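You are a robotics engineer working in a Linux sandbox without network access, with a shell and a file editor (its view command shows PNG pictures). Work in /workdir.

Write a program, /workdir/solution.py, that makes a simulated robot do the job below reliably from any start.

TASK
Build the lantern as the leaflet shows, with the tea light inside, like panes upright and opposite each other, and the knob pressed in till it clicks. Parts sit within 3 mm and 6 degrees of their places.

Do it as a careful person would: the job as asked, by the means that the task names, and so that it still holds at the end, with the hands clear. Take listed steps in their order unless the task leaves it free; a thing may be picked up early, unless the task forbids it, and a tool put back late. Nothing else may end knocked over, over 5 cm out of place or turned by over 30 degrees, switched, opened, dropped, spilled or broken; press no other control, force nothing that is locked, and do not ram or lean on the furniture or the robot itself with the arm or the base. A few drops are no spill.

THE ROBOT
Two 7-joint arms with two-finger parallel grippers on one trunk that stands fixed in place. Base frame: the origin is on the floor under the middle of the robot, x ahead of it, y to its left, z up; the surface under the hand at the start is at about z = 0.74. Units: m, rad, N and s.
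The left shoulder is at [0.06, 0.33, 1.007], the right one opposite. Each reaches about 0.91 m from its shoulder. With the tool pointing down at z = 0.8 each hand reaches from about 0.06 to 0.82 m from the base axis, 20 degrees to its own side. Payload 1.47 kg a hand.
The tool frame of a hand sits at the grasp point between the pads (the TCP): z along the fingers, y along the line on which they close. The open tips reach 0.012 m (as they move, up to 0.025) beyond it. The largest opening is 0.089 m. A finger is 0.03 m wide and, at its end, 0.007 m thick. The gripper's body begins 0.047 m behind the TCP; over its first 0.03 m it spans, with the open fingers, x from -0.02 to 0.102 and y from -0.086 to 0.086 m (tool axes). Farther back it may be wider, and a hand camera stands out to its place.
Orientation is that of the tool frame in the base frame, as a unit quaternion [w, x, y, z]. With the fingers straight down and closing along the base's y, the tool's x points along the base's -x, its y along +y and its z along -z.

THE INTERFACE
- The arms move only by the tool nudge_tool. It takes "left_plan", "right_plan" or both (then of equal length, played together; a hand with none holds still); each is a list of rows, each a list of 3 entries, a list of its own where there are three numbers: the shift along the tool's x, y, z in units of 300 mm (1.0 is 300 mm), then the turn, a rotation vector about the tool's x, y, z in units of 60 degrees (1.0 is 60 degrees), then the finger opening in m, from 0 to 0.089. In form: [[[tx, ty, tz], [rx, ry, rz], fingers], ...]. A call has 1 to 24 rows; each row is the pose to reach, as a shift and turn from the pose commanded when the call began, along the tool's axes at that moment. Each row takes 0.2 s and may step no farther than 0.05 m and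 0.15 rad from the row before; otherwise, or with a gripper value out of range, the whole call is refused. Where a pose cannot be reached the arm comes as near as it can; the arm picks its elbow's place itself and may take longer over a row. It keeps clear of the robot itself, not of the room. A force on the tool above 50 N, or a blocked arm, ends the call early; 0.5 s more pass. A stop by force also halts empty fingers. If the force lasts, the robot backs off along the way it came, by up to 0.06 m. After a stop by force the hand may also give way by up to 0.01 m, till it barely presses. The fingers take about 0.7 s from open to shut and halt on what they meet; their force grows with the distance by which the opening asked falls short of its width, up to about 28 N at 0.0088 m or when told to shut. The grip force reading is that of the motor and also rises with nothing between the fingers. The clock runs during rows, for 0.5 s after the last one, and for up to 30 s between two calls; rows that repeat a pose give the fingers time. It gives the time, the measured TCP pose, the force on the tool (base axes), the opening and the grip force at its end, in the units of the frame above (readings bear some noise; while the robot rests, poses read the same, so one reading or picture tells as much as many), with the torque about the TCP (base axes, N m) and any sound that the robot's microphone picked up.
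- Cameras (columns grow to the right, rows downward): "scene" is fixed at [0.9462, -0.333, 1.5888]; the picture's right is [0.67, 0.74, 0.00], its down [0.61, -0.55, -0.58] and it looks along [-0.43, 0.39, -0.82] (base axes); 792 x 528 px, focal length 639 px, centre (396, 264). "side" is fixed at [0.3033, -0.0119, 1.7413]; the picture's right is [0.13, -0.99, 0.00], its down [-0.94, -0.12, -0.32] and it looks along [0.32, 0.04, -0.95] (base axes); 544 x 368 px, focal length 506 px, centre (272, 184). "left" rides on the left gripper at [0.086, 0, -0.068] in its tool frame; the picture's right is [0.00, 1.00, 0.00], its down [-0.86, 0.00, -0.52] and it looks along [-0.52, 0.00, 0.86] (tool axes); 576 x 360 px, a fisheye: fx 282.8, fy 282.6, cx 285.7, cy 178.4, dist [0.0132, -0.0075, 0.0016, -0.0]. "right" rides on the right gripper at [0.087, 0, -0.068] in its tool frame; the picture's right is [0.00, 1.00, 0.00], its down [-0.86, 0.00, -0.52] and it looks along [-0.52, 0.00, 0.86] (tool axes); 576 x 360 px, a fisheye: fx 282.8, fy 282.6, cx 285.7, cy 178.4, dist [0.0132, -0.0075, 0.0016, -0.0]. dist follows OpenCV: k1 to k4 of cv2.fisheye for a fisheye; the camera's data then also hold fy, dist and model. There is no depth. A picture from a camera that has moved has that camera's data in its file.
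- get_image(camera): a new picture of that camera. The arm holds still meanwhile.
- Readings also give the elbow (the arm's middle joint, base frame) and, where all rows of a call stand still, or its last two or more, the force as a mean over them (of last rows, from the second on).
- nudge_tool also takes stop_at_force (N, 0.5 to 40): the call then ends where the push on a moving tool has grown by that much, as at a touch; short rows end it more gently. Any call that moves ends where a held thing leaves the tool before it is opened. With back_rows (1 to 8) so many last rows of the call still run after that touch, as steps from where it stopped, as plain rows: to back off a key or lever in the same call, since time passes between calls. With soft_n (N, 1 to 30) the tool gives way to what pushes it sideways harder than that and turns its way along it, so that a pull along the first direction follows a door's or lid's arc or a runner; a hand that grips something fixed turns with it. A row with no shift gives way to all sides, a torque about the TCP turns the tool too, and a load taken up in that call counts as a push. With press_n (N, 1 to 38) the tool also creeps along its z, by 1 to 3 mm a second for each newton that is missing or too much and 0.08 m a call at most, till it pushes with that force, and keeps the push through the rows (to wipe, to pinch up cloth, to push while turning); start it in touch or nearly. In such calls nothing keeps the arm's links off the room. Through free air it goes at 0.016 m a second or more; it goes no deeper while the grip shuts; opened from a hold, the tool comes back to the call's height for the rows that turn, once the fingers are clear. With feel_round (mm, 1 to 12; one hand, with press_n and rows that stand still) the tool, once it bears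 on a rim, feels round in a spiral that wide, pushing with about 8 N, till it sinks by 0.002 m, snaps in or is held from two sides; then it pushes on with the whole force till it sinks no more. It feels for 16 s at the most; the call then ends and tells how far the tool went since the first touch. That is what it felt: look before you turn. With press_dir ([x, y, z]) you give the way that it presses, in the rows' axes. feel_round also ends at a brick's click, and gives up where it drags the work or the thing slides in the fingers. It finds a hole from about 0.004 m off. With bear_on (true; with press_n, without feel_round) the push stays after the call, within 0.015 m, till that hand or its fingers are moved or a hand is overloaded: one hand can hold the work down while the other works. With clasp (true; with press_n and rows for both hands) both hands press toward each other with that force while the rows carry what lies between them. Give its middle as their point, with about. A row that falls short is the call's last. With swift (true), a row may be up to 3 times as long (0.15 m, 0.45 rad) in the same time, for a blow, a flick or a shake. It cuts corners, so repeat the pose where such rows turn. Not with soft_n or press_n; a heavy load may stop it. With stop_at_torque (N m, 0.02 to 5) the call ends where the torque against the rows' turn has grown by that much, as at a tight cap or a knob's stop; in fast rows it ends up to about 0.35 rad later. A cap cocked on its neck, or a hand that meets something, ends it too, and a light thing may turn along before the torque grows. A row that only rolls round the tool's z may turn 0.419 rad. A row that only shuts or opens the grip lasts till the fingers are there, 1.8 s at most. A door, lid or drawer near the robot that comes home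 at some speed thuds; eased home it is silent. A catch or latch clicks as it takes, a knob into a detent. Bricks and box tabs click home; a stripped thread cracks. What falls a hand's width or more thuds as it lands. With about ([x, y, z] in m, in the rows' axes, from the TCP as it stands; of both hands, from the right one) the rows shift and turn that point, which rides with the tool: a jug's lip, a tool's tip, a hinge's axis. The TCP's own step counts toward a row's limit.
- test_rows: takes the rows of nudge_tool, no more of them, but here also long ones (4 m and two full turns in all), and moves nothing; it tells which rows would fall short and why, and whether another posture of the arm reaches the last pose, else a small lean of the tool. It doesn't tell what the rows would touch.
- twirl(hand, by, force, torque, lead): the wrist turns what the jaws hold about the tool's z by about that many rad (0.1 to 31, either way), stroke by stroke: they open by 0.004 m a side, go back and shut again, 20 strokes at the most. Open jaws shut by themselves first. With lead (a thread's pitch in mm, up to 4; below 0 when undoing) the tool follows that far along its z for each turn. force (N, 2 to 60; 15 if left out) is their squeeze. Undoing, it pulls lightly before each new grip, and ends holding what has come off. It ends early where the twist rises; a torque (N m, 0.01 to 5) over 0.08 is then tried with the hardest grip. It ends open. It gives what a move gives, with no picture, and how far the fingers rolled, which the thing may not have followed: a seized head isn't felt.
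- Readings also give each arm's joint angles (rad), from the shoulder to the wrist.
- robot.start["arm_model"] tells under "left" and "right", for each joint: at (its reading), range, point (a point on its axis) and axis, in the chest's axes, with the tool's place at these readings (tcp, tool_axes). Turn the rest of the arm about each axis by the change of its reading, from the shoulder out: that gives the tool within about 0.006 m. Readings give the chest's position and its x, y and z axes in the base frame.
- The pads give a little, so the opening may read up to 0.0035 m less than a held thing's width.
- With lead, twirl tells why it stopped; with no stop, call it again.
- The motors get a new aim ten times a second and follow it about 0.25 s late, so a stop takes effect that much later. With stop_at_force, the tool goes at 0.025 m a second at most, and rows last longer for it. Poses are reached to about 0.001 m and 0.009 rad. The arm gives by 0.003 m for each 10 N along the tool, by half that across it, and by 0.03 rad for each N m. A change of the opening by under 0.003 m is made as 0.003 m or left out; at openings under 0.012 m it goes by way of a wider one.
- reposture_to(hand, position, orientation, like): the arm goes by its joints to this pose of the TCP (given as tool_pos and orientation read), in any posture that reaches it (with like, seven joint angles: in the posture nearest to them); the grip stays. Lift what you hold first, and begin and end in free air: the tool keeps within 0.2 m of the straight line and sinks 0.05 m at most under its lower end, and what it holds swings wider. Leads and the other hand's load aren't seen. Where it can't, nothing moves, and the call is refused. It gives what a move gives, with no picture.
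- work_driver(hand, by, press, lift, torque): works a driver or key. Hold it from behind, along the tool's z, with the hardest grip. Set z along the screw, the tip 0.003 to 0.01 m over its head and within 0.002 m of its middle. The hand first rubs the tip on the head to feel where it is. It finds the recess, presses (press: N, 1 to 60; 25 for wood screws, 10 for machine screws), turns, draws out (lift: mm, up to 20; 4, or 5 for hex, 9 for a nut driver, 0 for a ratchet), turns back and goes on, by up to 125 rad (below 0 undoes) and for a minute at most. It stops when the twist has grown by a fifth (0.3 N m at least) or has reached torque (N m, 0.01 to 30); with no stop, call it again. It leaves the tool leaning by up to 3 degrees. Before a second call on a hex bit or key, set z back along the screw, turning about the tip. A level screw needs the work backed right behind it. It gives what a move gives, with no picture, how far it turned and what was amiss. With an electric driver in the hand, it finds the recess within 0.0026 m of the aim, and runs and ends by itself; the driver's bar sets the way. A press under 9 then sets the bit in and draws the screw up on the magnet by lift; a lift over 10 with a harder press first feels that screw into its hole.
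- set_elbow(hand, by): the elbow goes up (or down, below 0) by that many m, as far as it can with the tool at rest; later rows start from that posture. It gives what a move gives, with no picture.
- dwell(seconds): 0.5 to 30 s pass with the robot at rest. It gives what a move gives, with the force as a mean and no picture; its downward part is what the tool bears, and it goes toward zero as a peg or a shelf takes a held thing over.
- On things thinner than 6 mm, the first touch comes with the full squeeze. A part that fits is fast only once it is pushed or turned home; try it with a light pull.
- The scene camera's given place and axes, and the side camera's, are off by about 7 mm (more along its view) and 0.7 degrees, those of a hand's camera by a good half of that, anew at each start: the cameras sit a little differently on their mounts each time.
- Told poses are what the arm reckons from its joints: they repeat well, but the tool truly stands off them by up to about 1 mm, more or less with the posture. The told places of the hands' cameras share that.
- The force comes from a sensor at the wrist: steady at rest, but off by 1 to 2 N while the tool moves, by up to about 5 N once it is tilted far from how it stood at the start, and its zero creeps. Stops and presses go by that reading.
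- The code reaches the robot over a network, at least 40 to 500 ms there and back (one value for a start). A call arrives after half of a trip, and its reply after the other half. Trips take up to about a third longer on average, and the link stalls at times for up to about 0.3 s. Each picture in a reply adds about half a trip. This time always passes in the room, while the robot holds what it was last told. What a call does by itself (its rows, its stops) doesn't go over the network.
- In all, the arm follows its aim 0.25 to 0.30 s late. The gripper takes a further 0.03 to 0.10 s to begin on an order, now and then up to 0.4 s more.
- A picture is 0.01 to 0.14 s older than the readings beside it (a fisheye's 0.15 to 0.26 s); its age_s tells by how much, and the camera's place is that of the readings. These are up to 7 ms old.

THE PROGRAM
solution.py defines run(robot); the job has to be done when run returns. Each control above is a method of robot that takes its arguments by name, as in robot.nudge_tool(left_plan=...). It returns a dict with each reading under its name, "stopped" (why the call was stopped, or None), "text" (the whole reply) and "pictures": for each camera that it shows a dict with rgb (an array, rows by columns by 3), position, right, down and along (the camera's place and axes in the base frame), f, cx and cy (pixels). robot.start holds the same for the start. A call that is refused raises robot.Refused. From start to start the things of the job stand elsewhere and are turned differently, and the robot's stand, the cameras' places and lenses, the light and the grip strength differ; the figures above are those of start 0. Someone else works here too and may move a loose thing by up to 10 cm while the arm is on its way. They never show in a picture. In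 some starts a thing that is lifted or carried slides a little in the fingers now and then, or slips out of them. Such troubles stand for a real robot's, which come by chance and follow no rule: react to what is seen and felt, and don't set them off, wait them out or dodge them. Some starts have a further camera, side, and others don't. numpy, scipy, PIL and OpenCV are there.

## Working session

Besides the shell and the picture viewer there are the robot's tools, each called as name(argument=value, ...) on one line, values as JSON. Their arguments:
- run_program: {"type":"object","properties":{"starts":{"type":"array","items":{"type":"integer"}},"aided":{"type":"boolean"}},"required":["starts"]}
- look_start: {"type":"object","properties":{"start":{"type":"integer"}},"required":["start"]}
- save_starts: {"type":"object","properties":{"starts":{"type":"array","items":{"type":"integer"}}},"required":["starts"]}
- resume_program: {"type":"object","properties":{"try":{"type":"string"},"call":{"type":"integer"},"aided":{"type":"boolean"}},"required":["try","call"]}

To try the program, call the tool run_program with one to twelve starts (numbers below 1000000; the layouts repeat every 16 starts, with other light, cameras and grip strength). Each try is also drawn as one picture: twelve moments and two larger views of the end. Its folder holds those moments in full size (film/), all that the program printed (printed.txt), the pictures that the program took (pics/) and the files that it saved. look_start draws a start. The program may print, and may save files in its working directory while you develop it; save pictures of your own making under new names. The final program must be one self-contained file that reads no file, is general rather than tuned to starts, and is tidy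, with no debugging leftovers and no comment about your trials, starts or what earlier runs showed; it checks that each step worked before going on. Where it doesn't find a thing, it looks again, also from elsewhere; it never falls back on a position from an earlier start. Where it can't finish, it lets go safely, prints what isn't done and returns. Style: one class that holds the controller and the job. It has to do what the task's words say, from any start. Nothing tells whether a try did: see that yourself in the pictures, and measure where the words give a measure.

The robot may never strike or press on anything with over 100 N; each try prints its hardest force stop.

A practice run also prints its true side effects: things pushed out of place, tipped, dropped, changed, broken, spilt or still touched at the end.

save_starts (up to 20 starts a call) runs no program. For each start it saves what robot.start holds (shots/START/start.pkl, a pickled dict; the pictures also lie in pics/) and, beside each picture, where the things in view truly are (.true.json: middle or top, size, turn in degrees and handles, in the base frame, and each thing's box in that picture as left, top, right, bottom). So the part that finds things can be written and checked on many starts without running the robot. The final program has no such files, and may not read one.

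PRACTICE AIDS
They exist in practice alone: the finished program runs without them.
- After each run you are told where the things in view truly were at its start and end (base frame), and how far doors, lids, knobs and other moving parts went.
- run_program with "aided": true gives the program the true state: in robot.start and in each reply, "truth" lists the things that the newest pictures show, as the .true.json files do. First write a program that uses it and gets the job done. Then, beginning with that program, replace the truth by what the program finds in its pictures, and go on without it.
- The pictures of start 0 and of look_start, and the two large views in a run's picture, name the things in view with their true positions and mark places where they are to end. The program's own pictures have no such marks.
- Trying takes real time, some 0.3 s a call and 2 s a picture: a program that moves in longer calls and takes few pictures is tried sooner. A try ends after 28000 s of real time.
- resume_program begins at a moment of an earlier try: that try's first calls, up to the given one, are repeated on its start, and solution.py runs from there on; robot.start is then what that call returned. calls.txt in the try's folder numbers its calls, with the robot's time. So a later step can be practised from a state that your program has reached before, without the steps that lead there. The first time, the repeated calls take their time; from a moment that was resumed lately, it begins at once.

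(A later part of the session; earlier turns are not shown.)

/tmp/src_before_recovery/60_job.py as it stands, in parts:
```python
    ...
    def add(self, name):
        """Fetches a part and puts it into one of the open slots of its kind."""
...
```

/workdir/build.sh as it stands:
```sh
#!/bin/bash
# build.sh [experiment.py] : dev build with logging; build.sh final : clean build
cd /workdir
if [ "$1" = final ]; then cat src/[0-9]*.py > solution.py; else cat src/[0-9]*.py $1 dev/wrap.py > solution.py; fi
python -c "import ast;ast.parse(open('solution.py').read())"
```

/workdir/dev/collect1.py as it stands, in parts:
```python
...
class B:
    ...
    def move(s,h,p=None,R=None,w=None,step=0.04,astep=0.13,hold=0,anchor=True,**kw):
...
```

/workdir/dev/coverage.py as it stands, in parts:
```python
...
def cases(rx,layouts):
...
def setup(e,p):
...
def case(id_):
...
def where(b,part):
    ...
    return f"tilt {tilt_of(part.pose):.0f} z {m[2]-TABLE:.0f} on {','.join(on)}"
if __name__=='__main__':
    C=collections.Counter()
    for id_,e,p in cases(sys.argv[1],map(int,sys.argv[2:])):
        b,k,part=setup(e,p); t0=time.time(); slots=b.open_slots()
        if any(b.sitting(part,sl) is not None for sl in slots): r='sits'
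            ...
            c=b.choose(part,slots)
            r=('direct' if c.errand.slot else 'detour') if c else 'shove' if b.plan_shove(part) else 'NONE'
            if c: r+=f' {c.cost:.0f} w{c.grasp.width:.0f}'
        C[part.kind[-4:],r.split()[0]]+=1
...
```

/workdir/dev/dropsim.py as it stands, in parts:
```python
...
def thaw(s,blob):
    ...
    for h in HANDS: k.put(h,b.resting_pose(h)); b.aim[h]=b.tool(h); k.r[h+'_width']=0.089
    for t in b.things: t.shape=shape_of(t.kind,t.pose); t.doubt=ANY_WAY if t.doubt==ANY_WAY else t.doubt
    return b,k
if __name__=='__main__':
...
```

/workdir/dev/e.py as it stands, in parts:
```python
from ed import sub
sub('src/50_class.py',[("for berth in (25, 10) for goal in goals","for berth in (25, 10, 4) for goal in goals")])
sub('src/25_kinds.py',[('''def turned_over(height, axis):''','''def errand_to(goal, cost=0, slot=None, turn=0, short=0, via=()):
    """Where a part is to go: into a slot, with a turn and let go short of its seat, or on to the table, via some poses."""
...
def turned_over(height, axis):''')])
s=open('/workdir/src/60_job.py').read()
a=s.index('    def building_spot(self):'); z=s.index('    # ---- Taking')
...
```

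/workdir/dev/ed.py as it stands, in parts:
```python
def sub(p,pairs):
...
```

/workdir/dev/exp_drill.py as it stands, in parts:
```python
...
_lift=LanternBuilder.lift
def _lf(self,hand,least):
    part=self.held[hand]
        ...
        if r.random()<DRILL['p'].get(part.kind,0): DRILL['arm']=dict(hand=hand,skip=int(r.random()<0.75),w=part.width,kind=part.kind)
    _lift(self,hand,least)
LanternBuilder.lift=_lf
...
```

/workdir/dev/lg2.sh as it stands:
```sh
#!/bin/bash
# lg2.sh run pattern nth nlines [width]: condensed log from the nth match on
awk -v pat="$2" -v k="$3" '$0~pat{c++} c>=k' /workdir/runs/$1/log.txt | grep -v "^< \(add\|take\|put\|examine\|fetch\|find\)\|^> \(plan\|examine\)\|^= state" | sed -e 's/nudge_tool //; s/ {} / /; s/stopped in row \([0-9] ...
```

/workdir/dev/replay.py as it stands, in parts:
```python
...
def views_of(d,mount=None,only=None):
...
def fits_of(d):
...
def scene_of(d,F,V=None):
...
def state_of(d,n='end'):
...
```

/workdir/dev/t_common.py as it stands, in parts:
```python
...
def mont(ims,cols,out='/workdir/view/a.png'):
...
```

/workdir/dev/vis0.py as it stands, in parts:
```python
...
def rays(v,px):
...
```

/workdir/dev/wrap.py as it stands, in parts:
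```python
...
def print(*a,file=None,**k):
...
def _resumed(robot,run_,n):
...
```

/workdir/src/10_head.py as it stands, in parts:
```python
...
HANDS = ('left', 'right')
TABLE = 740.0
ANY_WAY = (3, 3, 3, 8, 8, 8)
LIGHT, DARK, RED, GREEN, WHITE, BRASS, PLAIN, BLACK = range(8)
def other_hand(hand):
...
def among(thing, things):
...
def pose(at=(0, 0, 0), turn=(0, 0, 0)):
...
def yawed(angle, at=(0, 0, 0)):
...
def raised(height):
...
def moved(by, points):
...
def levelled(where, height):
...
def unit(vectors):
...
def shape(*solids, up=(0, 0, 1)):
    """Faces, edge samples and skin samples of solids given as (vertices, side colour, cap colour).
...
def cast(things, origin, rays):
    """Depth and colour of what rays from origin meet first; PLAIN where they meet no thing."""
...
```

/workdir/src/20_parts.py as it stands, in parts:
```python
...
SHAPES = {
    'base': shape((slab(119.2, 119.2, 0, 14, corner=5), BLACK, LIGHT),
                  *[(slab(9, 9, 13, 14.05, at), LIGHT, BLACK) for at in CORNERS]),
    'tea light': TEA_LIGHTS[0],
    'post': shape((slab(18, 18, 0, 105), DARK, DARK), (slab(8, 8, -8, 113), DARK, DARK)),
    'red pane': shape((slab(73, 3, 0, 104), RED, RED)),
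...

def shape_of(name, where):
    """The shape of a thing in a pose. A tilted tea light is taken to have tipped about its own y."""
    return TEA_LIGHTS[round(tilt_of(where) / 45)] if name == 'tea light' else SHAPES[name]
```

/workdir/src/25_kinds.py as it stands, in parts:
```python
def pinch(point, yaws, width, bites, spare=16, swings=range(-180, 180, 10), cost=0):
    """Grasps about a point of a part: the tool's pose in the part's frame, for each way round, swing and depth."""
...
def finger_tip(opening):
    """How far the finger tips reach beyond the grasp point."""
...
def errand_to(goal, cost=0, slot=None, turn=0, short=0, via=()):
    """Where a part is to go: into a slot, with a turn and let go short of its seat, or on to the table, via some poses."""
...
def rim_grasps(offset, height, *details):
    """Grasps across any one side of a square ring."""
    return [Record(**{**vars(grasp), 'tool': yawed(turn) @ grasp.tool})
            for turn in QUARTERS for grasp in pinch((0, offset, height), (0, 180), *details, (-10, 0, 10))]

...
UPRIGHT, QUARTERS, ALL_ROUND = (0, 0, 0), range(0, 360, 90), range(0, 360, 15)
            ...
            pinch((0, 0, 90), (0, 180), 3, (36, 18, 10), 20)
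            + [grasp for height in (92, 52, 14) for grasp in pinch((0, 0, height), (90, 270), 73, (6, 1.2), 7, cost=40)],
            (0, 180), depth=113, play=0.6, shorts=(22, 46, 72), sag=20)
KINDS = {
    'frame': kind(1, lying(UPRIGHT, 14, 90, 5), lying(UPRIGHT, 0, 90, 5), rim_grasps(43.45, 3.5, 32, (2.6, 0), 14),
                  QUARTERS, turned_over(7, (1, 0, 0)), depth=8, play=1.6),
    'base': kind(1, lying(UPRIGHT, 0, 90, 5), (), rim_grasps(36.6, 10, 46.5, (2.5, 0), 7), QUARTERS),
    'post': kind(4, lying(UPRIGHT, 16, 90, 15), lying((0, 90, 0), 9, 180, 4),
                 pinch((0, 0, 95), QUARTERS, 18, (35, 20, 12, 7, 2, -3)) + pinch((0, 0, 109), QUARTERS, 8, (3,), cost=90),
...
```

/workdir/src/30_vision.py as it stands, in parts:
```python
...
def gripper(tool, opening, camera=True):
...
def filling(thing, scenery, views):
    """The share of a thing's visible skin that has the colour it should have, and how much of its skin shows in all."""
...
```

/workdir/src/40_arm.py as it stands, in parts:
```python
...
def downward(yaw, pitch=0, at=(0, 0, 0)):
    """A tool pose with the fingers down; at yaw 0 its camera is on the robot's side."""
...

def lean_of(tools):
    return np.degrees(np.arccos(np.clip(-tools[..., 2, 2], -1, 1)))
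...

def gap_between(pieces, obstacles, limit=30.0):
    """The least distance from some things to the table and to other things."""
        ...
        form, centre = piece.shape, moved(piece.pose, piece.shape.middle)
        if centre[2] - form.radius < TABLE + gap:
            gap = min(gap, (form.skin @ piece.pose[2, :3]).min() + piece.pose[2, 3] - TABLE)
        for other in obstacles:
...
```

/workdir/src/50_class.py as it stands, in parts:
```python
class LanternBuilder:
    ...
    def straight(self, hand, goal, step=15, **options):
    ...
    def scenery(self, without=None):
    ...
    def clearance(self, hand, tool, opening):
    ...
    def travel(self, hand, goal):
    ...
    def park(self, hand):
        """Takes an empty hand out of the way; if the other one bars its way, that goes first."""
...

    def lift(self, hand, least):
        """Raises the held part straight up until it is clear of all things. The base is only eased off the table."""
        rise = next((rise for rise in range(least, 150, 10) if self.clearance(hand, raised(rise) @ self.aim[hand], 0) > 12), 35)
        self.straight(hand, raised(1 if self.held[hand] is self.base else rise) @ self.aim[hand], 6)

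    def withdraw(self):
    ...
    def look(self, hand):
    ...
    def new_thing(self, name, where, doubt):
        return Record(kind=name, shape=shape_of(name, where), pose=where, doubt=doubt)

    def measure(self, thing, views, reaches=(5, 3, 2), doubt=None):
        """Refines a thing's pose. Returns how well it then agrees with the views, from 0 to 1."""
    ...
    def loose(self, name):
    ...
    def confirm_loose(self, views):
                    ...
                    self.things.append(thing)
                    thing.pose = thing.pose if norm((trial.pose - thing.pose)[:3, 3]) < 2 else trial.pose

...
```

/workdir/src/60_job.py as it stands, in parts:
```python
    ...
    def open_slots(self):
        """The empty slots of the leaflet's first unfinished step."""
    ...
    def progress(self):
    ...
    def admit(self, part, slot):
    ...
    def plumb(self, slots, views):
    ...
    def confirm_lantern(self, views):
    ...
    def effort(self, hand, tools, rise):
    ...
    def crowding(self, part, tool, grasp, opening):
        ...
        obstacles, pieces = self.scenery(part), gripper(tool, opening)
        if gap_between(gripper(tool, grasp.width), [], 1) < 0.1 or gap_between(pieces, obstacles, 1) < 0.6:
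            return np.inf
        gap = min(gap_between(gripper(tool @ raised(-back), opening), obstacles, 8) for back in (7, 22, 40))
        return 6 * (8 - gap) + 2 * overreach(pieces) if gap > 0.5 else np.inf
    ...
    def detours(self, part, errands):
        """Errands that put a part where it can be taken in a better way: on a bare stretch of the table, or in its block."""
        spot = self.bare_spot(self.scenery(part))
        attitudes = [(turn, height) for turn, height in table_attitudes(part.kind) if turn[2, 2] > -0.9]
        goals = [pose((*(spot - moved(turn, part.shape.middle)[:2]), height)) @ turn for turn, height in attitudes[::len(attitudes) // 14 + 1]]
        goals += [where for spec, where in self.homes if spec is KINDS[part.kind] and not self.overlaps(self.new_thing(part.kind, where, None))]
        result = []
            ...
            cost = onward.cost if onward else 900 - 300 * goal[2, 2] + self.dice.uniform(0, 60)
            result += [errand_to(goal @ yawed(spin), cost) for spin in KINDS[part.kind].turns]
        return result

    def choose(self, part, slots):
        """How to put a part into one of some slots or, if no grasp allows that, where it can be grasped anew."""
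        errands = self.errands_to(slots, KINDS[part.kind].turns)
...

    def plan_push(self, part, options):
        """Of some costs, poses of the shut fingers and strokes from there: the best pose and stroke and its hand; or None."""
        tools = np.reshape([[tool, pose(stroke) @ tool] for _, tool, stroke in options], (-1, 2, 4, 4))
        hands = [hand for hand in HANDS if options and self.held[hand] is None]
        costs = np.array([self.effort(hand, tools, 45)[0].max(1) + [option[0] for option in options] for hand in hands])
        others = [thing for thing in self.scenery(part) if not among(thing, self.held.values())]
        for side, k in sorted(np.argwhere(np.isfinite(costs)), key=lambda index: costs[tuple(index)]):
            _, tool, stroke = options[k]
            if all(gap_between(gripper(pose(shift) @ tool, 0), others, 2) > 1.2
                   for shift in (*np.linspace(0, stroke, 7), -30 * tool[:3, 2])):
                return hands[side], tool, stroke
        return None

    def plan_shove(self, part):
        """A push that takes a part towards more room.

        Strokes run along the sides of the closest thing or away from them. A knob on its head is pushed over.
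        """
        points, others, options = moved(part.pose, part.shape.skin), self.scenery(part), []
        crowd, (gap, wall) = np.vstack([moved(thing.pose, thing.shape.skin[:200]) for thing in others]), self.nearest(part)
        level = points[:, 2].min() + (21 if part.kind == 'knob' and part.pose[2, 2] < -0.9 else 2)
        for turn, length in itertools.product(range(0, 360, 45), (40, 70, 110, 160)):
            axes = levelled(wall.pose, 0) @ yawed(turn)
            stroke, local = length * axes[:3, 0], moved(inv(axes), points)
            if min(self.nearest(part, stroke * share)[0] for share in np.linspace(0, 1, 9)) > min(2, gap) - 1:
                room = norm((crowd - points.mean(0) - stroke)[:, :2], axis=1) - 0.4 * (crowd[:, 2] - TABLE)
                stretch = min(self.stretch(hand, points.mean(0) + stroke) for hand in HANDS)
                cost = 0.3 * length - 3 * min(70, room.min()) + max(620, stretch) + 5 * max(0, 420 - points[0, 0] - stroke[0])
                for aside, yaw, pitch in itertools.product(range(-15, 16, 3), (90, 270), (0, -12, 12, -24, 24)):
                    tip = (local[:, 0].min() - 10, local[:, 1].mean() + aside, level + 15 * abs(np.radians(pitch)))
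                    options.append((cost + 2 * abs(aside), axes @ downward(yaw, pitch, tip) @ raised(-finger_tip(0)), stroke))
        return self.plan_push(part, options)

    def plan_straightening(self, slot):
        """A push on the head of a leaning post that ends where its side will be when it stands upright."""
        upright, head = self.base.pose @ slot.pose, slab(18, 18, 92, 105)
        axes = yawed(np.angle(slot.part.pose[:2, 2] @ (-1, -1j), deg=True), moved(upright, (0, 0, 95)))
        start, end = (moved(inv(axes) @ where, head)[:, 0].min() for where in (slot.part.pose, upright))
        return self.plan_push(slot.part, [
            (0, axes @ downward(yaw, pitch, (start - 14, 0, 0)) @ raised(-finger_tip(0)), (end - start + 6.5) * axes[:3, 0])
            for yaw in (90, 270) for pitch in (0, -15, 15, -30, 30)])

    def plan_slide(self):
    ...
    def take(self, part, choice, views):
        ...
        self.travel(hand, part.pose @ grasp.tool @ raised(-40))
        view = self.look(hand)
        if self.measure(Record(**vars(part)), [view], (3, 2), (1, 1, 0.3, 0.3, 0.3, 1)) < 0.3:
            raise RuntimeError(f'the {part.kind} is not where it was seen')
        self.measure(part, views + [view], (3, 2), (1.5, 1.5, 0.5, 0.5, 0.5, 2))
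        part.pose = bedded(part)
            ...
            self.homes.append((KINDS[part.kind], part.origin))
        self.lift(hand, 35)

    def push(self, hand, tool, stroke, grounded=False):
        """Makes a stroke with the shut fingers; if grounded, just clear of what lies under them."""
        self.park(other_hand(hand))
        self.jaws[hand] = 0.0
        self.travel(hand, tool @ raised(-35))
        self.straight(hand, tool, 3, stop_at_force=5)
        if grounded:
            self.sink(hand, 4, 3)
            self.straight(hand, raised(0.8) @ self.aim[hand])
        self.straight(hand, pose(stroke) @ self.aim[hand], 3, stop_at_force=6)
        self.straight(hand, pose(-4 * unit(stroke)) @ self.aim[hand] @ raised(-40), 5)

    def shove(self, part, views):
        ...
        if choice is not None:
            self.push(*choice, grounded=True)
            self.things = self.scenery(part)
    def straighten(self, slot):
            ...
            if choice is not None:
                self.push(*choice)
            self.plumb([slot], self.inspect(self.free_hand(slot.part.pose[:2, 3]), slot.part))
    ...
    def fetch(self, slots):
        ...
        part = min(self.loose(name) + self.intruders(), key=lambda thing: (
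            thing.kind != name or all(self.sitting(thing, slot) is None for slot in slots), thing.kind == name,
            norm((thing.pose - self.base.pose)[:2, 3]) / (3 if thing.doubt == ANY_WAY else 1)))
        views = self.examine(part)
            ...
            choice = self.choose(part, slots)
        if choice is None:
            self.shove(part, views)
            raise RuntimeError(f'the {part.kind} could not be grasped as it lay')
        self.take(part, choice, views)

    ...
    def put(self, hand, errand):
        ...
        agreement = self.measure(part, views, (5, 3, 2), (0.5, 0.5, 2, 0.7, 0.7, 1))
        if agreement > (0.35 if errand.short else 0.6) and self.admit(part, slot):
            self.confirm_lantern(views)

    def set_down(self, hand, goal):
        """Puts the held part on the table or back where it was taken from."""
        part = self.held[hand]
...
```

```bash
cd /workdir/dev; export OMP_NUM_THREADS=1 OPENBLAS_NUM_THREADS=1; (python coverage.py . 0 2 4 > /tmp/c1.txt 2>&1 &) ; timeout 575 python coverage.py . 1 3 5 > /tmp/c2.txt 2>&1; cat /tmp/c1.txt /tmp/c2.txt | wc -l;  cat /tmp/c1.txt /tmp/c2.txt | grep -E "NONE|shove|^\[" | cut -c1-200
```

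```text
316
0.2.7 post NONE | tilt 100 z 18 on post block 19s
0.4.3 post shove | tilt 90 z 9 on  16s
0.5.1 red pane NONE | tilt 98 z 22 on base*,pane block,post* 19s
0.5.2 red pane NONE | tilt 105 z 47 on base*,post*,tea light* 18s
0.5.4 red pane NONE | tilt 97 z 23 on base*,pane block,post* 18s
0.6.5 red pane NONE | tilt 90 z 33 on post* 17s
0.7.4 green pane NONE | tilt 146 z 77 on post*,red pane*,tea light* 21s
0.7.6 green pane NONE | tilt 113 z 24 on base*,pane block 21s
0.11.3 knob NONE | tilt 79 z 7 on  36s
0.11.5 knob shove | tilt 79 z 7 on  30s
2.5.0 red pane shove | tilt 90 z 1 on  16s
2.5.1 red pane shove | tilt 90 z 2 on  16s
2.5.3 red pane shove | tilt 90 z 2 on red pane 16s
2.6.5 red pane shove | tilt 90 z 1 on  13s
2.7.4 green pane NONE | tilt 151 z 69 on base*,post*,tea light* 22s
2.8.0 green pane NONE | tilt 29 z 73 on green pane*,post*,red pane*,tea light* 14s
1.7.2 green pane NONE | tilt 142 z 55 on base*,post*,tea light* 25s
1.7.5 green pane NONE | tilt 97 z 11 on base*,post* 26s
1.8.1 green pane shove | tilt 95 z 10 on base*,post* 19s
1.11.1 knob shove | tilt 180 z 15 on  25s
3.6.0 red pane NONE | tilt 85 z 9 on base*,pane block,red pane* 13s
3.6.2 red pane NONE | tilt 90 z 53 on green pane,pane block 22s
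3.6.3 red pane shove | tilt 90 z 24 on green pane,pane block 16s
3.6.6 red pane shove | tilt 106 z 15 on pane block 15s
3.8.0 green pane NONE | tilt 90 z 9 on base*,pane block,post* 15s
3.8.1 green pane NONE | tilt 64 z 63 on base*,green pane*,post*,red pane*,tea light* 13s
3.8.6 green pane shove | tilt 90 z 24 on pane block 16s
3.9.3 frame NONE | tilt 77 z 93 on base*,green pane*,post* 8s
3.9.6 frame NONE | tilt 70 z 93 on green pane*,post*,red pane* 5s
```

```bash
cd /workdir/dev; sleep 120; cat /tmp/c1.txt /tmp/c2.txt | grep -v "^\[" | awk '{k=$2; r=$3; if($2=="red"||$2=="green"||$2=="tea"){k=$3; r=$4} c[k" "r]++} END{for(x in c)print x,c[x]}' | sort; cat /tmp/c1.txt /tmp/c2.txt | grep pane | grep -E "direct|detour" | awk 'NR%3==0' | cut -c1-120
```

```text
frame NONE 2
frame direct 30
knob NONE 2
knob direct 25
knob shove 3
light direct 40
pane NONE 14
pane detour 26
pane direct 81
pane shove 8
post NONE 1
post direct 78
post shove 1
roof detour 4
roof direct 21
roof sits 7
0.5.0 red pane direct 144 w73 | tilt 27 z 69 on pane block,red pane 2s
0.5.6 red pane direct 202 w3 | tilt 90 z 26 on pane block,post* 1s
0.6.1 red pane detour 210 w73 | tilt 90 z 24 on pane block 11s
0.6.4 red pane detour 210 w73 | tilt 90 z 24 on pane block 11s
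0.7.0 green pane direct 151 w73 | tilt 27 z 69 on green pane,pane block 2s
0.7.3 green pane direct 111 w73 | tilt 31 z 67 on green pane,pane block 2s
0.8.0 green pane direct 195 w73 | tilt 105 z 15 on pane block 1s
0.8.3 green pane direct 146 w73 | tilt 91 z 124 on green pane*,post* 1s
0.8.6 green pane direct 155 w73 | tilt 90 z 24 on pane block 1s
0.9.4 frame direct 1 w32 | tilt 4 z 128 on post*,red pane* 0s
2.5.5 red pane detour 186 w73 | tilt 90 z 120 on post* 12s
2.6.0 red pane direct 116 w73 | tilt 32 z 44 on green pane 1s
2.6.3 red pane direct 125 w73 | tilt 32 z 44 on green pane 1s
2.6.7 red pane detour 212 w73 | tilt 90 z 2 on green pane 10s
2.7.2 green pane direct 154 w73 | tilt 90 z 2 on  1s
2.7.6 green pane direct 138 w73 | tilt 90 z 2 on  1s
2.8.2 green pane direct 156 w73 | tilt 90 z 1 on  1s
2.8.5 green pane direct 159 w73 | tilt 90 z 1 on  1s
1.5.0 red pane direct 113 w73 | tilt 33 z 44 on red pane 2s
1.5.3 red pane direct 138 w73 | tilt 34 z 43 on red pane 2s
1.5.6 red pane direct 128 w73 | tilt 90 z 2 on  1s
1.6.1 red pane direct 134 w73 | tilt 90 z 2 on  1s
1.6.4 red pane direct 134 w73 | tilt 90 z 2 on  1s
1.6.7 red pane direct 137 w73 | tilt 90 z 2 on base* 1s
1.7.3 green pane direct 112 w73 | tilt 32 z 44 on green pane 2s
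1.7.7 green pane direct 52 w3 | tilt 38 z 55 on base*,post*,red pane*,tea light* 2s
1.8.3 green pane detour 207 w73 | tilt 90 z 1 on  12s
1.8.6 green pane direct 146 w73 | tilt 90 z 120 on green pane*,post* 1s
3.5.0 red pane direct 116 w73 | tilt 31 z 67 on green pane,pane block 2s
3.5.3 red pane direct 37 w3 | tilt 15 z 51 on base*,post* 1s
3.5.6 red pane direct 136 w73 | tilt 90 z 2 on  1s
3.6.4 red pane direct 201 w73 | tilt 91 z 124 on post*,red pane* 1s
3.7.0 green pane direct 120 w73 | tilt 85 z 123 on post*,red pane* 1s
3.7.3 green pane direct 114 w73 | tilt 78 z 128 on post*,red pane* 1s
3.7.6 green pane direct 118 w73 | tilt 31 z 67 on green pane,pane block 2s
3.8.3 green pane detour 214 w73 | tilt 90 z 1 on  11s
3.8.7 green pane direct 136 w73 | tilt 90 z 24 on pane block 1s
```

```bash
cd /workdir; bash dev/lg2.sh 026_start81 "> take .*red" 3 14 170; cat dev/ed.py; cd dev; python - <<'E'
import os; os.chdir('/workdir')
import sys; sys.path.insert(0,'dev')
from replay import *
for run in ['026_start81','025_start80','024_start72','024_start75','024_start73','024_start79','024_start77']:
    F=[f for f in fits_of('runs/'+run) if len(f['views'])==1 and tuple(f['spread'])==(1,1,0.3,0.3,0.3,1)]
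    V=views_of('runs/'+run,only=[f['views'][0][0] for f in F])[1]; out=[]
    for f in F:
        g,sc,vs=scene_of('runs/'+run,f,V); sc=[t for t in sc if norm(t.pose-g[0].pose)>1e-6]
        sh=filling(g[0],sc,vs); out.append(f"{f['kinds'][0][:5]} {f['q']:.2f}/{sh[0]:.2f}/{sh[1]:.2f}")
    print(run,'; '.join(out))
E
```

```text
> take ['red pane']
#330 left n=23 p=[369.9 540. 1058.7] w=88.8 F=[0.4, 0.3, -0.2] 
#331 right n=3 p=[369.9 -540.2 1059.] w=80.0 F=[0.0, -0.5, 0.4] 
#332 right n=24 p=[709.9 -55. 886.8] w=80.0 F=[0.1, -0.7, 0.2] 
#333 right n=2 p=[708.9 -53.9 888.4] w=80.0 F=[0.2, -0.6, 0.3] 
#334  fit red pane v=1 q=0.84 at [708.08 23.42 762.03] ERR [1.16 -0.78 1.35] yaw 0.0 tilt 31.5/31
 fit red pane v=5 q=0.86 at [707.74 23.86 761.85] ERR [1.07 -0.22 1.24] yaw 0.1 tilt 31.4/31
#335 right n=2 p=[709.2 -48.7 879.1] w=80.0 F=[0.2, -0.7, 0.2] 
#336 right n=10 {saf5} p=[708.5 -32.9 854.4] w=80.0 F=[0.1, -0.7, 0.6] 
#337 right n=3 p=[708.4 -33. 854.4] w=72.8 F=[0.2, -0.7, 0.2] 
#338 right n=11 p=[708.5 -32.5 909.6] w=72.8 F=[0.1, -0.8, -0.3] 
> put ['right', 'red pane']
#339 right n=20 p=[472.9 97.2 1014.9] w=72.8 F=[0.0, -0.6, -0.1] 
#340 left n=24 p=[361.9 232.2 1335.7] w=88.8 F=[0.3, 0.5, -0.2] 
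def sub(p,pairs):
    p='/workdir/'+p; s=open(p).read()
    for a,b in pairs:
        assert s.count(a)==1,(p,a,s.count(a))
        s=s.replace(a,b)
    open(p,'w').write(s)
026_start81 tea l 0.56/0.66/0.53; post 0.88/0.75/0.12; post 0.94/0.66/0.13; post 0.83/0.83/0.16; post 0.94/0.74/0.12; post 0.85/0.72/0.16; post 0.62/0.40/0.13; red p 0.79/0.46/0.04; red p 0.88/0.51/0.04; red p 0.84/0.79/0.21; red p 0.11/0.81/0.02
025_start80 tea l 0.00/0.08/0.51; tea l 0.77/0.65/0.51; post 0.91/0.71/0.12; post 0.88/0.52/0.20
024_start72 tea l 0.00/0.04/0.51; tea l 0.86/0.56/0.52; post 0.89/0.73/0.12; post 0.90/0.82/0.14; post 0.91/0.72/0.12; post 0.73/0.76/0.12; post 0.90/0.80/0.14; red p 0.87/0.54/0.04; red p 0.86/0.56/0.04; red p 0.13/0.76/0.02; post 0.75/0.78/0.14; post 0.19/0.81/0.12; post 0.55/0.61/0.10; post 0.93/0.67/0.08; post 0.59/0.61/0.07; post 0.55/0.71/0.14
024_start75 tea l 0.00/0.09/0.51; tea l 0.79/0.69/0.50; post 0.72/0.75/0.14; post 0.74/0.71/0.15; post 0.71/0.83/0.14; post 0.91/0.75/0.13; red p 0.50/0.57/0.04; red p 0.84/0.54/0.04; green 0.86/0.61/0.04; green 0.75/0.72/0.04; frame 0.92/0.84/0.31; roof 0.95/0.82/0.26; knob 0.71/0.73/0.17
024_start73 tea l 0.64/0.80/0.45; post 0.94/0.88/0.12; post 0.91/0.87/0.14; post 0.88/0.76/0.12; post 0.92/0.76/0.14; red p 0.71/0.62/0.04; red p 0.82/0.55/0.04; green 0.84/0.57/0.04; green 0.91/0.78/0.04; frame 0.97/0.83/0.35; roof 0.94/0.90/0.25; knob 0.84/0.81/0.23
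024_start79 base 0.95/0.80/0.37; tea l 0.80/0.62/0.50; post 0.84/0.89/0.12; post 0.92/0.87/0.14; post 0.81/0.77/0.12; post 0.94/0.72/0.16; red p 0.84/0.63/0.04; red p 0.93/0.52/0.04; green 0.89/0.69/0.04; green 0.90/0.75/0.04; frame 0.96/0.83/0.34; frame 0.96/0.86/0.36; roof 0.96/0.90/0.25; knob 0.86/0.75/0.20
024_start77 tea l 0.76/0.60/0.52; post 0.92/0.73/0.12; post 0.73/0.47/0.15; post 0.91/0.63/0.16; post 0.86/0.73/0.13; post 0.83/0.78/0.13; post 0.74/0.75/0.15; red p 0.92/0.66/0.04; red p 0.94/0.60/0.04; green 0.77/0.75/0.04; green 0.91/0.72/0.04; frame 0.94/0.80/0.34; roof 0.92/0.89/0.25; knob 0.80/0.75/0.21
```

```bash
cd /workdir/dev; python - <<'E'
from ed import sub
sub('src/20_parts.py',[('''}




def shape_of''','''}


def shape_of'''),("else SHAPES[name]\n","else SHAPES[name]\n\n\n")])
sub('src/25_kinds.py',[
("for turn in QUARTERS for grasp in pinch((0, offset, height), (0, 180), *details, (-10, 0, 10))]",
 "for turn in QUARTERS for grasp in pinch((0, offset, height), (0, 180), *details)]"),
("rim_grasps(43.45, 3.5, 32, (2.6, 0), 14)","rim_grasps(43.45, 3.5, 32, (2.6, 0), 14, (-60, -45, -25, -10, 0, 10, 25, 45, 60))"),
("rim_grasps(36.6, 10, 46.5, (2.5, 0), 7)","rim_grasps(36.6, 10, 46.5, (2.5, 0), 7, (-10, 0, 10))"),
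("""            + [grasp for height in (92, 52, 14) for grasp in pinch((0, 0, height), (90, 270), 73, (6, 1.2), 7, cost=40)],
""","""            + [grasp for height in (92, 52, 14) for grasp in pinch((0, 0, height), (90, 270), 73, (6, 1.2), 7, cost=40)]
            + [grasp for x, z in itertools.product((-22, 0, 22), (90, 52, 14))
               for grasp in pinch((x, 0, z), (0, 180), 3, (6,), 12, range(-180, 180, 15), cost=60)],
"""),
])
sub('src/50_class.py',[
("thing.pose = thing.pose if norm((trial.pose - thing.pose)[:3, 3]) < 2 else trial.pose",
 "thing.pose = thing.pose if abs(moved(trial.pose - thing.pose, thing.shape.skin)).max() < 2.5 else trial.pose"),
("pose=where, doubt=doubt)","pose=where, doubt=doubt, snags=0)"),
])
sub('src/60_job.py',[
("""        if gap_between(gripper(tool, grasp.width), [], 1) < 0.1 or gap_between(pieces, obstacles, 1) < 0.6:
            return np.inf
""","""        if (gap_between(gripper(tool, grasp.width), [], 1) < 0.1 or gap_between(pieces, obstacles, 1) < 0.6
                or gap_between(gripper(tool, max(0, grasp.width - 5))[:2], obstacles, 1, -np.inf) < 0.3):
            return np.inf
"""),
("""        view = self.look(hand)
        if self.measure(Record(**vars(part)), [view], (3, 2), (1, 1, 0.3, 0.3, 0.3, 1)) < 0.3:
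""","""        view = self.look(hand)
        share, shown = filling(part, self.scenery(part), [view])
        if shown > 0.015 and share < 0.27:
"""),
("""        if agreement > (0.35 if errand.short else 0.6) and self.admit(part, slot):
            self.confirm_lantern(views)
""","""        if agreement > (0.35 if errand.short else 0.6) and self.admit(part, slot):
            self.confirm_lantern(views)
        else:
            self.plumb(self.slots, views)
"""),
])
sub('src/40_arm.py',[("def gap_between(pieces, obstacles, limit=30.0):","def gap_between(pieces, obstacles, limit=30.0, table=TABLE):"),
("""        if centre[2] - form.radius < TABLE + gap:
            gap = min(gap, (form.skin @ piece.pose[2, :3]).min() + piece.pose[2, 3] - TABLE)""",
"""        if centre[2] - form.radius < table + gap:
            gap = min(gap, (form.skin @ piece.pose[2, :3]).min() + piece.pose[2, 3] - table)""")])
E
cat > /workdir/dev/sketch.py <<'E'
# sketch.py ID... : two renderings of each fallen-part case, with the planned gripper
from coverage import *
COL=np.array([(120,190,230),(40,70,120),(40,40,200),(60,170,60),(255,255,255),(0,200,230),(150,160,150),(50,50,50)],float)
def render(things,at,az,el,size=300,span=170):
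    d=yawed(az)[:3,:3]@np.array([np.cos(np.radians(el)),0,np.sin(np.radians(el))]); eye=at+1500*d; r=unit(np.cross(-d,(0,0,1))); dn=np.cross(-d,r)
    u=np.linspace(-span,span,size); rays=unit(-1500*d+u[None,:,None]*r+u[:,None,None]*dn).reshape(-1,3); dep,c=cast(things,eye,rays)
    dep=np.where(np.isfinite(dep),dep,(TABLE-eye[2])/rays[:,2]).reshape(size,size); g=np.hypot(*np.gradient(dep)); lap=abs(ndimage.laplace(dep))
    return (COL[c].reshape(size,size,3)*(1-0.7*np.clip(lap,0,1))[...,None]*(1-0.12*np.clip(g,0,3))[...,None]).astype(np.uint8)
if __name__=='__main__':
    ims=[]
    for id_ in sys.argv[1:]:
        b,k,part=case(id_); at=moved(part.pose,part.shape.middle)
        for az,el in((180,80),(140,35)):
            im=render(b.things,at,az,el); cv2.putText(im,id_,(4,14),0,0.5,(255,255,0),1); ims.append(im)
    mont(ims,4)
E
python sketch.py 0.2.7 0.5.1 0.7.6 0.11.3 1.7.5 3.6.0 3.8.0 3.9.3
```

```text
(no output)
```

View /workdir/view/a.png

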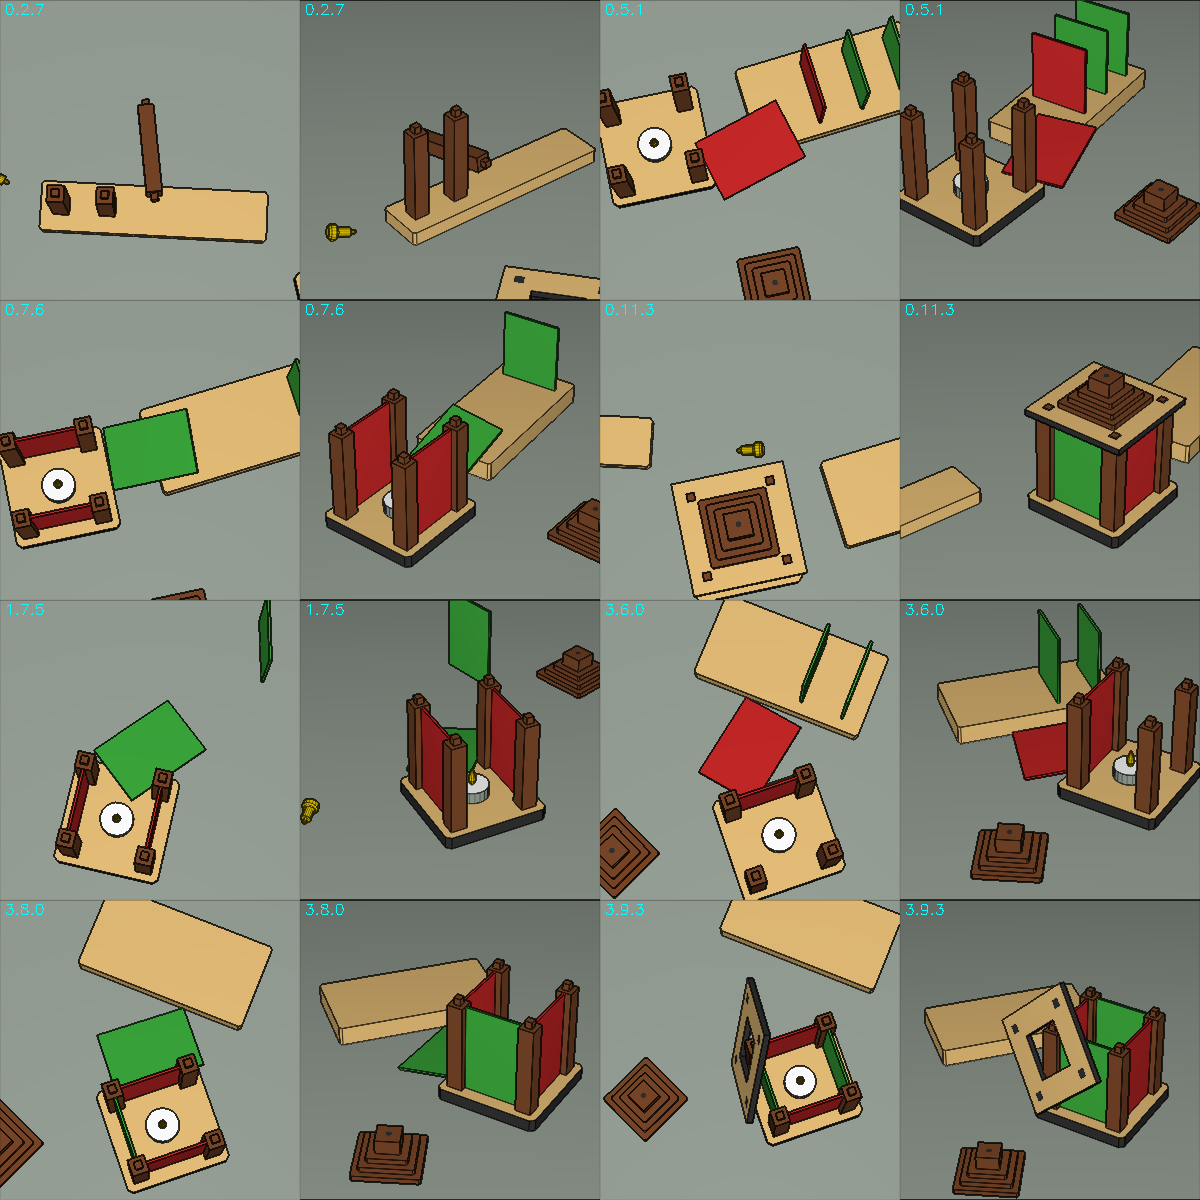

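```bash
cd /workdir/dev; python - <<'E'
from ed import sub
s=open('/workdir/src/60_job.py').read()
a=s.index('    def plan_push(self'); b=s.index('    def plan_straightening(')
new='''    def plan_push(self, part, options):
        """Of some strokes of the shut fingers, the best that a free hand can make without touching other things; or None."""
        tools = np.reshape([[option.tool, pose(option.way) @ option.tool] for option in options], (-1, 2, 4, 4))
        hands = [hand for hand in HANDS if options and self.held[hand] is None]
        costs = np.array([self.effort(hand, tools, 45)[0].max(1) + [option.cost for option in options] for hand in hands])
        others = [thing for thing in self.scenery(part) if not among(thing, self.held.values())]
        for side, k in sorted(np.argwhere(np.isfinite(costs)), key=lambda index: costs[tuple(index)]):
            best = options[k]
            if all(gap_between(gripper(pose(shift) @ best.tool, 0), others, 2) > 1.2
                   for shift in (*np.linspace(0, best.way, 7), -30 * best.tool[:3, 2])):
                return hands[side], best
        return None

    def plan_shove(self, part):
        """A stroke that takes a part towards more room: a push on its side, or a drag with the fingers pressed on a flat face.

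        A knob on its head is pushed over.
        """
        points, others, options = moved(part.pose, part.shape.skin), self.scenery(part), []
        crowd, (gap, wall) = np.vstack([moved(thing.pose, thing.shape.skin[:200]) for thing in others]), self.nearest(part)
        level = points[:, 2].min() + (21 if part.kind == 'knob' and part.pose[2, 2] < -0.9 else 2)
        face = np.flatnonzero(part.shape.normals @ part.pose[2, :3] > 0.88)[:12 * (KINDS[part.kind].turns != ALL_ROUND)]
        for turn, length in itertools.product(range(0, 360, 30), (40, 70, 110, 160)):
            axes = levelled(wall.pose, 0) @ yawed(turn)
            way, local = length * axes[:3, 0], moved(inv(axes), points)
            if min(self.nearest(part, way * share + (0, 0, 4))[0] for share in np.linspace(0, 1, 9)) < min(2, gap) - 1:
                continue
            room = norm((crowd - points.mean(0) - way)[:, :2], axis=1) - 0.4 * (crowd[:, 2] - TABLE)
            stretch = min(self.stretch(hand, points.mean(0) + way) for hand in HANDS)
            cost = 0.3 * length - 3 * min(70, room.min()) + max(620, stretch) + 5 * max(0, 420 - points.mean(0)[0] - way[0])
            middle = local.mean(0)
            options += [stroke(cost + 2 * abs(aside), axes, (local[:, 0].min() - 10, middle[1] + aside, level), yaw, pitch, way, 0.8)
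                        for aside in range(-15, 16, 3) for yaw in (90, 270) for pitch in (0, -12, 12, -24, 24, -40, 40)]
            options += [stroke(cost + 30 + norm(point - middle - (20, 0, 0)), axes, point + (0, 0, 2), yaw, pitch, way, -1.5)
                        for point in local[face] for yaw in QUARTERS for pitch in (0, -25, 25, -45, 45)]
        return self.plan_push(part, options)

'''
s=s[:a]+new+s[b:]; open('/workdir/src/60_job.py','w').write(s)
sub('src/60_job.py',[
("""        return self.plan_push(slot.part, [
            (0, axes @ downward(yaw, pitch, (start - 14, 0, 0)) @ raised(-finger_tip(0)), (end - start + 6.5) * axes[:3, 0])
            for yaw in (90, 270) for pitch in (0, -15, 15, -30, 30)])
""","""        return self.plan_push(slot.part, [stroke(0, axes, (start - 14, 0, -2), yaw, pitch, (end - start + 6.5) * axes[:3, 0])
                                          for yaw in (90, 270) for pitch in (0, -15, 15, -30, 30)])
"""),
('''    def push(self, hand, tool, stroke, grounded=False):
        """Makes a stroke with the shut fingers; if grounded, just clear of what lies under them."""
        self.park(other_hand(hand))
        self.jaws[hand] = 0.0
        self.travel(hand, tool @ raised(-35))
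        self.straight(hand, tool, 3, stop_at_force=5)
        if grounded:
            self.sink(hand, 4, 3)
            self.straight(hand, raised(0.8) @ self.aim[hand])
        self.straight(hand, pose(stroke) @ self.aim[hand], 3, stop_at_force=6)
        self.straight(hand, pose(-4 * unit(stroke)) @ self.aim[hand] @ raised(-40), 5)
''','''    def push(self, hand, move):
        """Makes a stroke with the shut fingers."""
        self.park(other_hand(hand))
        self.jaws[hand] = 0.0
        self.travel(hand, move.tool @ raised(-35))
        self.straight(hand, move.tool, 3, stop_at_force=5)
        if move.rise:
            self.sink(hand, 5 - move.rise, 3)
            self.straight(hand, raised(move.rise) @ self.aim[hand])
        self.straight(hand, pose(move.way) @ self.aim[hand], 3, stop_at_force=9 if move.rise < 0 else 6)
        self.straight(hand, pose(-4 * unit(move.way)) @ self.aim[hand] @ raised(-40), 5)
'''),
("self.push(*choice, grounded=True)","self.push(*choice)"),
('''        """Errands that put a part where it can be taken in a better way: on a bare stretch of the table, or in its block."""
''','''        """Errands that put a part where it can be taken in a better way: on a bare stretch of the table, or in its block.

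        As a last resort it is put on the table as it is held, to tip over there.
        """
'''),
("""            result += [errand_to(goal @ yawed(spin), cost) for spin in KINDS[part.kind].turns]
        return result
""","""            result += [errand_to(goal @ yawed(spin), cost) for spin in KINDS[part.kind].turns]
        points = moved(part.pose, part.shape.skin)
        foot = pose((*-points.mean(0)[:2], -points[:, 2].min())) @ part.pose
        return result + [errand_to(yawed(yaw, (*spot, TABLE)) @ foot, 1400) for yaw in range(0, 360, 45)]
"""),
("""thing.kind == name,
            norm(""","""thing.snags, thing.kind == name,
            norm("""),
("""        if choice is None:
            self.shove(part, views)
""","""        if choice is None:
            part.snags += 1
            self.shove(part, views)
"""),
])
sub('src/40_arm.py',[('''def lean_of(tools):''','''def stroke(cost, axes, tip, yaw, pitch, way, rise=0.0):
    """A move of the shut fingers, their lowest edge at tip in some axes. With a rise, they first feel for what is under them."""
    tool = axes @ downward(yaw, pitch, np.add(tip, (0, 0, 15 * np.sin(np.radians(abs(pitch)))))) @ raised(-finger_tip(0))
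    return Record(cost=cost, tool=tool, way=way, rise=rise)


def lean_of(tools):''')])
sub('dev/dropsim.py',[("t.doubt=ANY_WAY if t.doubt==ANY_WAY else t.doubt\n","t.doubt=ANY_WAY if t.doubt==ANY_WAY else t.doubt; t.snags=0\n")])
sub('dev/replay.py',[("t.doubt=ANY_WAY if t.doubt==ANY_WAY else t.doubt\n","t.doubt=ANY_WAY if t.doubt==ANY_WAY else t.doubt; t.__dict__.setdefault('snags',0)\n")])
sub('dev/wrap.py',[("t.doubt=ANY_WAY if t.doubt==ANY_WAY else t.doubt\n","t.doubt=ANY_WAY if t.doubt==ANY_WAY else t.doubt; t.__dict__.setdefault('snags',0)\n")])
sub('dev/coverage.py',[("""            r=('direct' if c.errand.slot else 'detour') if c else 'shove' if b.plan_shove(part) else 'NONE'
""","""            sv=None if c else b.plan_shove(part)
            r=('direct' if c.errand.slot else 'detour') if c else f"{'drag' if sv[1].rise<0 else 'shove'} {norm(sv[1].way):.0f} lean {lean_of(sv[1].tool):.0f}" if sv else 'NONE'
"""),("""    for id_,e,p in cases(sys.argv[1],map(int,sys.argv[2:])):
        b,k,part=setup(e,p); t0""","""    for id_ in sys.argv[1:] if sys.argv[1][0].isdigit() else [c[0] for c in cases(sys.argv[1],map(int,sys.argv[2:]))]:
        b,k,part=case(id_); t0""")])
E
export OMP_NUM_THREADS=1 OPENBLAS_NUM_THREADS=1; (python coverage.py $(grep -E "NONE" /tmp/c1.txt | grep -v '^\[' | cut -d' ' -f1) > /tmp/e1.txt 2>&1 &) ; timeout 575 python coverage.py $(grep -E "NONE" /tmp/c2.txt | grep -v '^\[' | cut -d' ' -f1) > /tmp/e2.txt 2>&1; cat /tmp/e1.txt /tmp/e2.txt
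```

```text
0.2.7 post detour 1601 w18 | tilt 100 z 18 on post block 25s
0.5.1 red pane drag 70 lean 0 | tilt 98 z 22 on base*,pane block,post* 22s
0.5.2 red pane direct 216 w3 | tilt 105 z 47 on base*,post*,tea light* 1s
0.5.4 red pane drag 70 lean 0 | tilt 97 z 23 on base*,pane block,post* 22s
0.6.5 red pane drag 110 lean 25 | tilt 90 z 33 on post* 27s
0.7.4 green pane detour 1451 w73 | tilt 146 z 77 on post*,red pane*,tea light* 23s
1.7.2 green pane detour 1481 w73 | tilt 142 z 55 on base*,post*,tea light* 31s
1.7.5 green pane drag 70 lean 0 | tilt 97 z 11 on base*,post* 26s
3.6.0 red pane drag 110 lean 0 | tilt 85 z 9 on base*,pane block,red pane* 18s
3.6.2 red pane detour 1484 w3 | tilt 90 z 53 on green pane,pane block 18s
3.8.0 green pane drag 160 lean 45 | tilt 90 z 9 on base*,pane block,post* 17s
3.8.1 green pane detour 1499 w3 | tilt 64 z 63 on base*,green pane*,post*,red pane*,tea light* 18s
3.9.3 frame direct 61 w32 | tilt 77 z 93 on base*,green pane*,post* 0s
3.9.6 frame direct 63 w32 | tilt 70 z 93 on green pane*,post*,red pane* 0s
[(('pane', 'detour'), 3), (('pane', 'drag'), 3), (('rame', 'direct'), 2)]
```

```bash
cd /workdir/dev; python - <<'E'
from ed import sub
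sub('src/50_class.py',[('''    def lift(self, hand, least):
        """Raises the held part straight up until it is clear of all things. The base is only eased off the table."""
        rise = next((rise for rise in range(least, 150, 10) if self.clearance(hand, raised(rise) @ self.aim[hand], 0) > 12), 35)
        self.straight(hand, raised(1 if self.held[hand] is self.base else rise) @ self.aim[hand], 6)
''','''    def way_out(self, hand):
        """The direction in which to lift the held part: straight up, unless it lies aslant under something."""
        part, obstacles = self.held[hand], self.obstacles(hand)
        pieces = gripper(self.tool(hand), part.width) + [part]
        ways = [UP] + [moved(yawed(yaw) @ pose(turn=(0, slant, 0)), UP) for slant in (25, 50) for yaw in range(0, 360, 45)]

        def snags(way):
            return sum(gap_between([Record(shape=piece.shape, pose=pose(step * way) @ piece.pose) for piece in pieces], obstacles, 1)
                       < -0.3 for step in range(6, 100, 8))

        return min(ways, key=snags) if abs(part.pose[2, 2]) < 0.97 and snags(UP) else UP

    def lift(self, hand, least, way=UP):
        """Raises the held part until it is clear of all things. The base is only eased off the table."""
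        rise = next((rise for rise in range(least, 170, 10) if self.clearance(hand, pose(rise * way) @ self.aim[hand], 0) > 12), 35)
        self.straight(hand, pose(way * (1 if self.held[hand] is self.base else rise)) @ self.aim[hand], 6)
''')])
sub('src/10_head.py',[("ANY_WAY = (3","UP = np.array([0.0, 0.0, 1.0])\nANY_WAY = (3")])
sub('src/60_job.py',[("self.lift(hand, 35)","self.lift(hand, 35, self.way_out(hand))")])
sub('dev/exp_drill.py',[("def _lf(self,hand,least):","def _lf(self,hand,least,*a):"),("_lift(self,hand,least)","_lift(self,hand,least,*a)")])
E
cat /tmp/e1.txt | tail -6; ls /workdir/runs/026_start82/*.pkl /workdir/runs/026_start81/*.pkl | xargs -n1 basename | tr '\n' ' '; python - <<'E'
import os; os.chdir('/workdir')
import sys; sys.path.insert(0,'dev')
from replay import *
b=state_of('026_start82',245); part=[t for t in b.loose('red pane') if t.doubt==ANY_WAY][0]
t0=time.time(); c=b.choose(part,b.open_slots()); print(c and (c.cost,c.grasp.width),time.time()-t0); s=b.plan_shove(part); print(s,time.time()-t0)
E
```

```text
0.5.1 red pane drag 70 lean 0 | tilt 98 z 22 on base*,pane block,post* 22s
0.5.2 red pane direct 216 w3 | tilt 105 z 47 on base*,post*,tea light* 1s
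0.5.4 red pane drag 70 lean 0 | tilt 97 z 23 on base*,pane block,post* 22s
0.6.5 red pane drag 110 lean 25 | tilt 90 z 33 on post* 27s
0.7.4 green pane detour 1451 w73 | tilt 146 z 77 on post*,red pane*,tea light* 23s
0.7.6 green pane detour 1444 w73 | tilt 113 z 24 on base*,pane block 20s
calls.pkl fits.pkl state_127.pkl state_161.pkl state_188.pkl state_216.pkl state_246.pkl state_293.pkl state_320.pkl state_360.pkl state_382.pkl state_403.pkl state_424.pkl state_446.pkl state_45.pkl state_67.pkl state_99.pkl state_end.pkl calls.pkl fits.pkl state_127.pkl state_157.pkl state_185.pkl state_214.pkl state_241.pkl state_262.pkl state_283.pkl state_304.pkl state_325.pkl state_47.pkl state_71.pkl state_98.pkl state_end.pkl Traceback (most recent call last):
  File "<stdin>", line 4, in <module>
  File "/workdir/dev/replay.py", line 61, in state_of
    b=LanternBuilder.__new__(LanternBuilder); b.__dict__.update(pickle.load(open(f'/workdir/runs/{d}/state_{n}.pkl','rb')))
                                                                            ~~~~^^^^^^^^^^^^^^^^^^^^^^^^^^^^^^^^^^^^^^^^^
FileNotFoundError: [Errno 2] No such file or directory: '/workdir/runs/026_start82/state_245.pkl'
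```

```bash
cd /workdir/dev; cat /tmp/e1.txt | tail -n +7; python - <<'E'
import os; os.chdir('/workdir')
import sys; sys.path.insert(0,'dev')
from replay import *
b=state_of('026_start82',241); part=[t for t in b.loose('red pane') if t.doubt==ANY_WAY][0]
t0=time.time(); c=b.choose(part,b.open_slots()); print(c and (c.cost,c.grasp.width),time.time()-t0); s=b.plan_shove(part); print(s,time.time()-t0)
E
cat > exp_res.py <<'E'

def run(robot):
    b=_resumed(robot,RES[0],RES[1])
    for _ in range(100):
        done=b.progress()
        if done>=RES[2] or b.finished or b.setbacks[done]>6: break
        try: b.advance()
        except (RuntimeError,robot.Refused) as trouble:
            print(f'Setback: {trouble}.'); b.setbacks[done]+=1; b.surveyed=False
            for part in filter(None,b.held.values()):
                if b.setbacks[done]%2==0: b.errand=errand_to(part.origin)
    b.stand_back()
E
cat > res.sh <<'E'
#!/bin/bash
# res.sh RUN N UNTIL [drill.py]: build a program that goes on from state N of RUN until so many slots are filled
cd /workdir; (echo; echo "RES=('$1',$2,$3)"; [ -n "$4" ] && cat $4; cat dev/exp_res.py) > /tmp/exp.py; ./build.sh /tmp/exp.py
E
chmod +x res.sh; ./res.sh 026_start82 241 6; sed -n 238,244p ../runs/026_start82/calls.txt | cut -c1-100
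```

```text
0.7.6 green pane detour 1444 w73 | tilt 113 z 24 on base*,pane block 20s
None 16.714009523391724
('right', namespace(cost=np.float64(563.4466386890908), tool=array([[   0.88,   -0.47,   -0.  ,  629.81],
       [  -0.47,   -0.88,    0.  , -112.82],
       [  -0.  ,    0.  ,   -1.  ,  788.17],
       [   0.  ,    0.  ,    0.  ,    1.  ]]), way=array([ 96.92, -52.02,   0.  ]), rise=-1.5)) 24.947818756103516
238 643.3 s nudge_tool
239 643.6 s get_image
240 647.3 s nudge_tool
241 647.6 s get_image
242 661.9 s nudge_tool
243 662.2 s get_image
244 668.5 s nudge_tool
```

```bash
ps aux | grep coverage | head -3; cat /tmp/e1.txt | tail -n +6
```

```text
agent     9596  0.0  0.0   4320  2668 ?        S    09:00   0:00 grep coverage
0.7.4 green pane detour 1451 w73 | tilt 146 z 77 on post*,red pane*,tea light* 23s
0.7.6 green pane detour 1444 w73 | tilt 113 z 24 on base*,pane block 20s
0.11.3 knob NONE | tilt 79 z 7 on  42s
2.7.4 green pane detour 1460 w73 | tilt 151 z 69 on base*,post*,tea light* 22s
```

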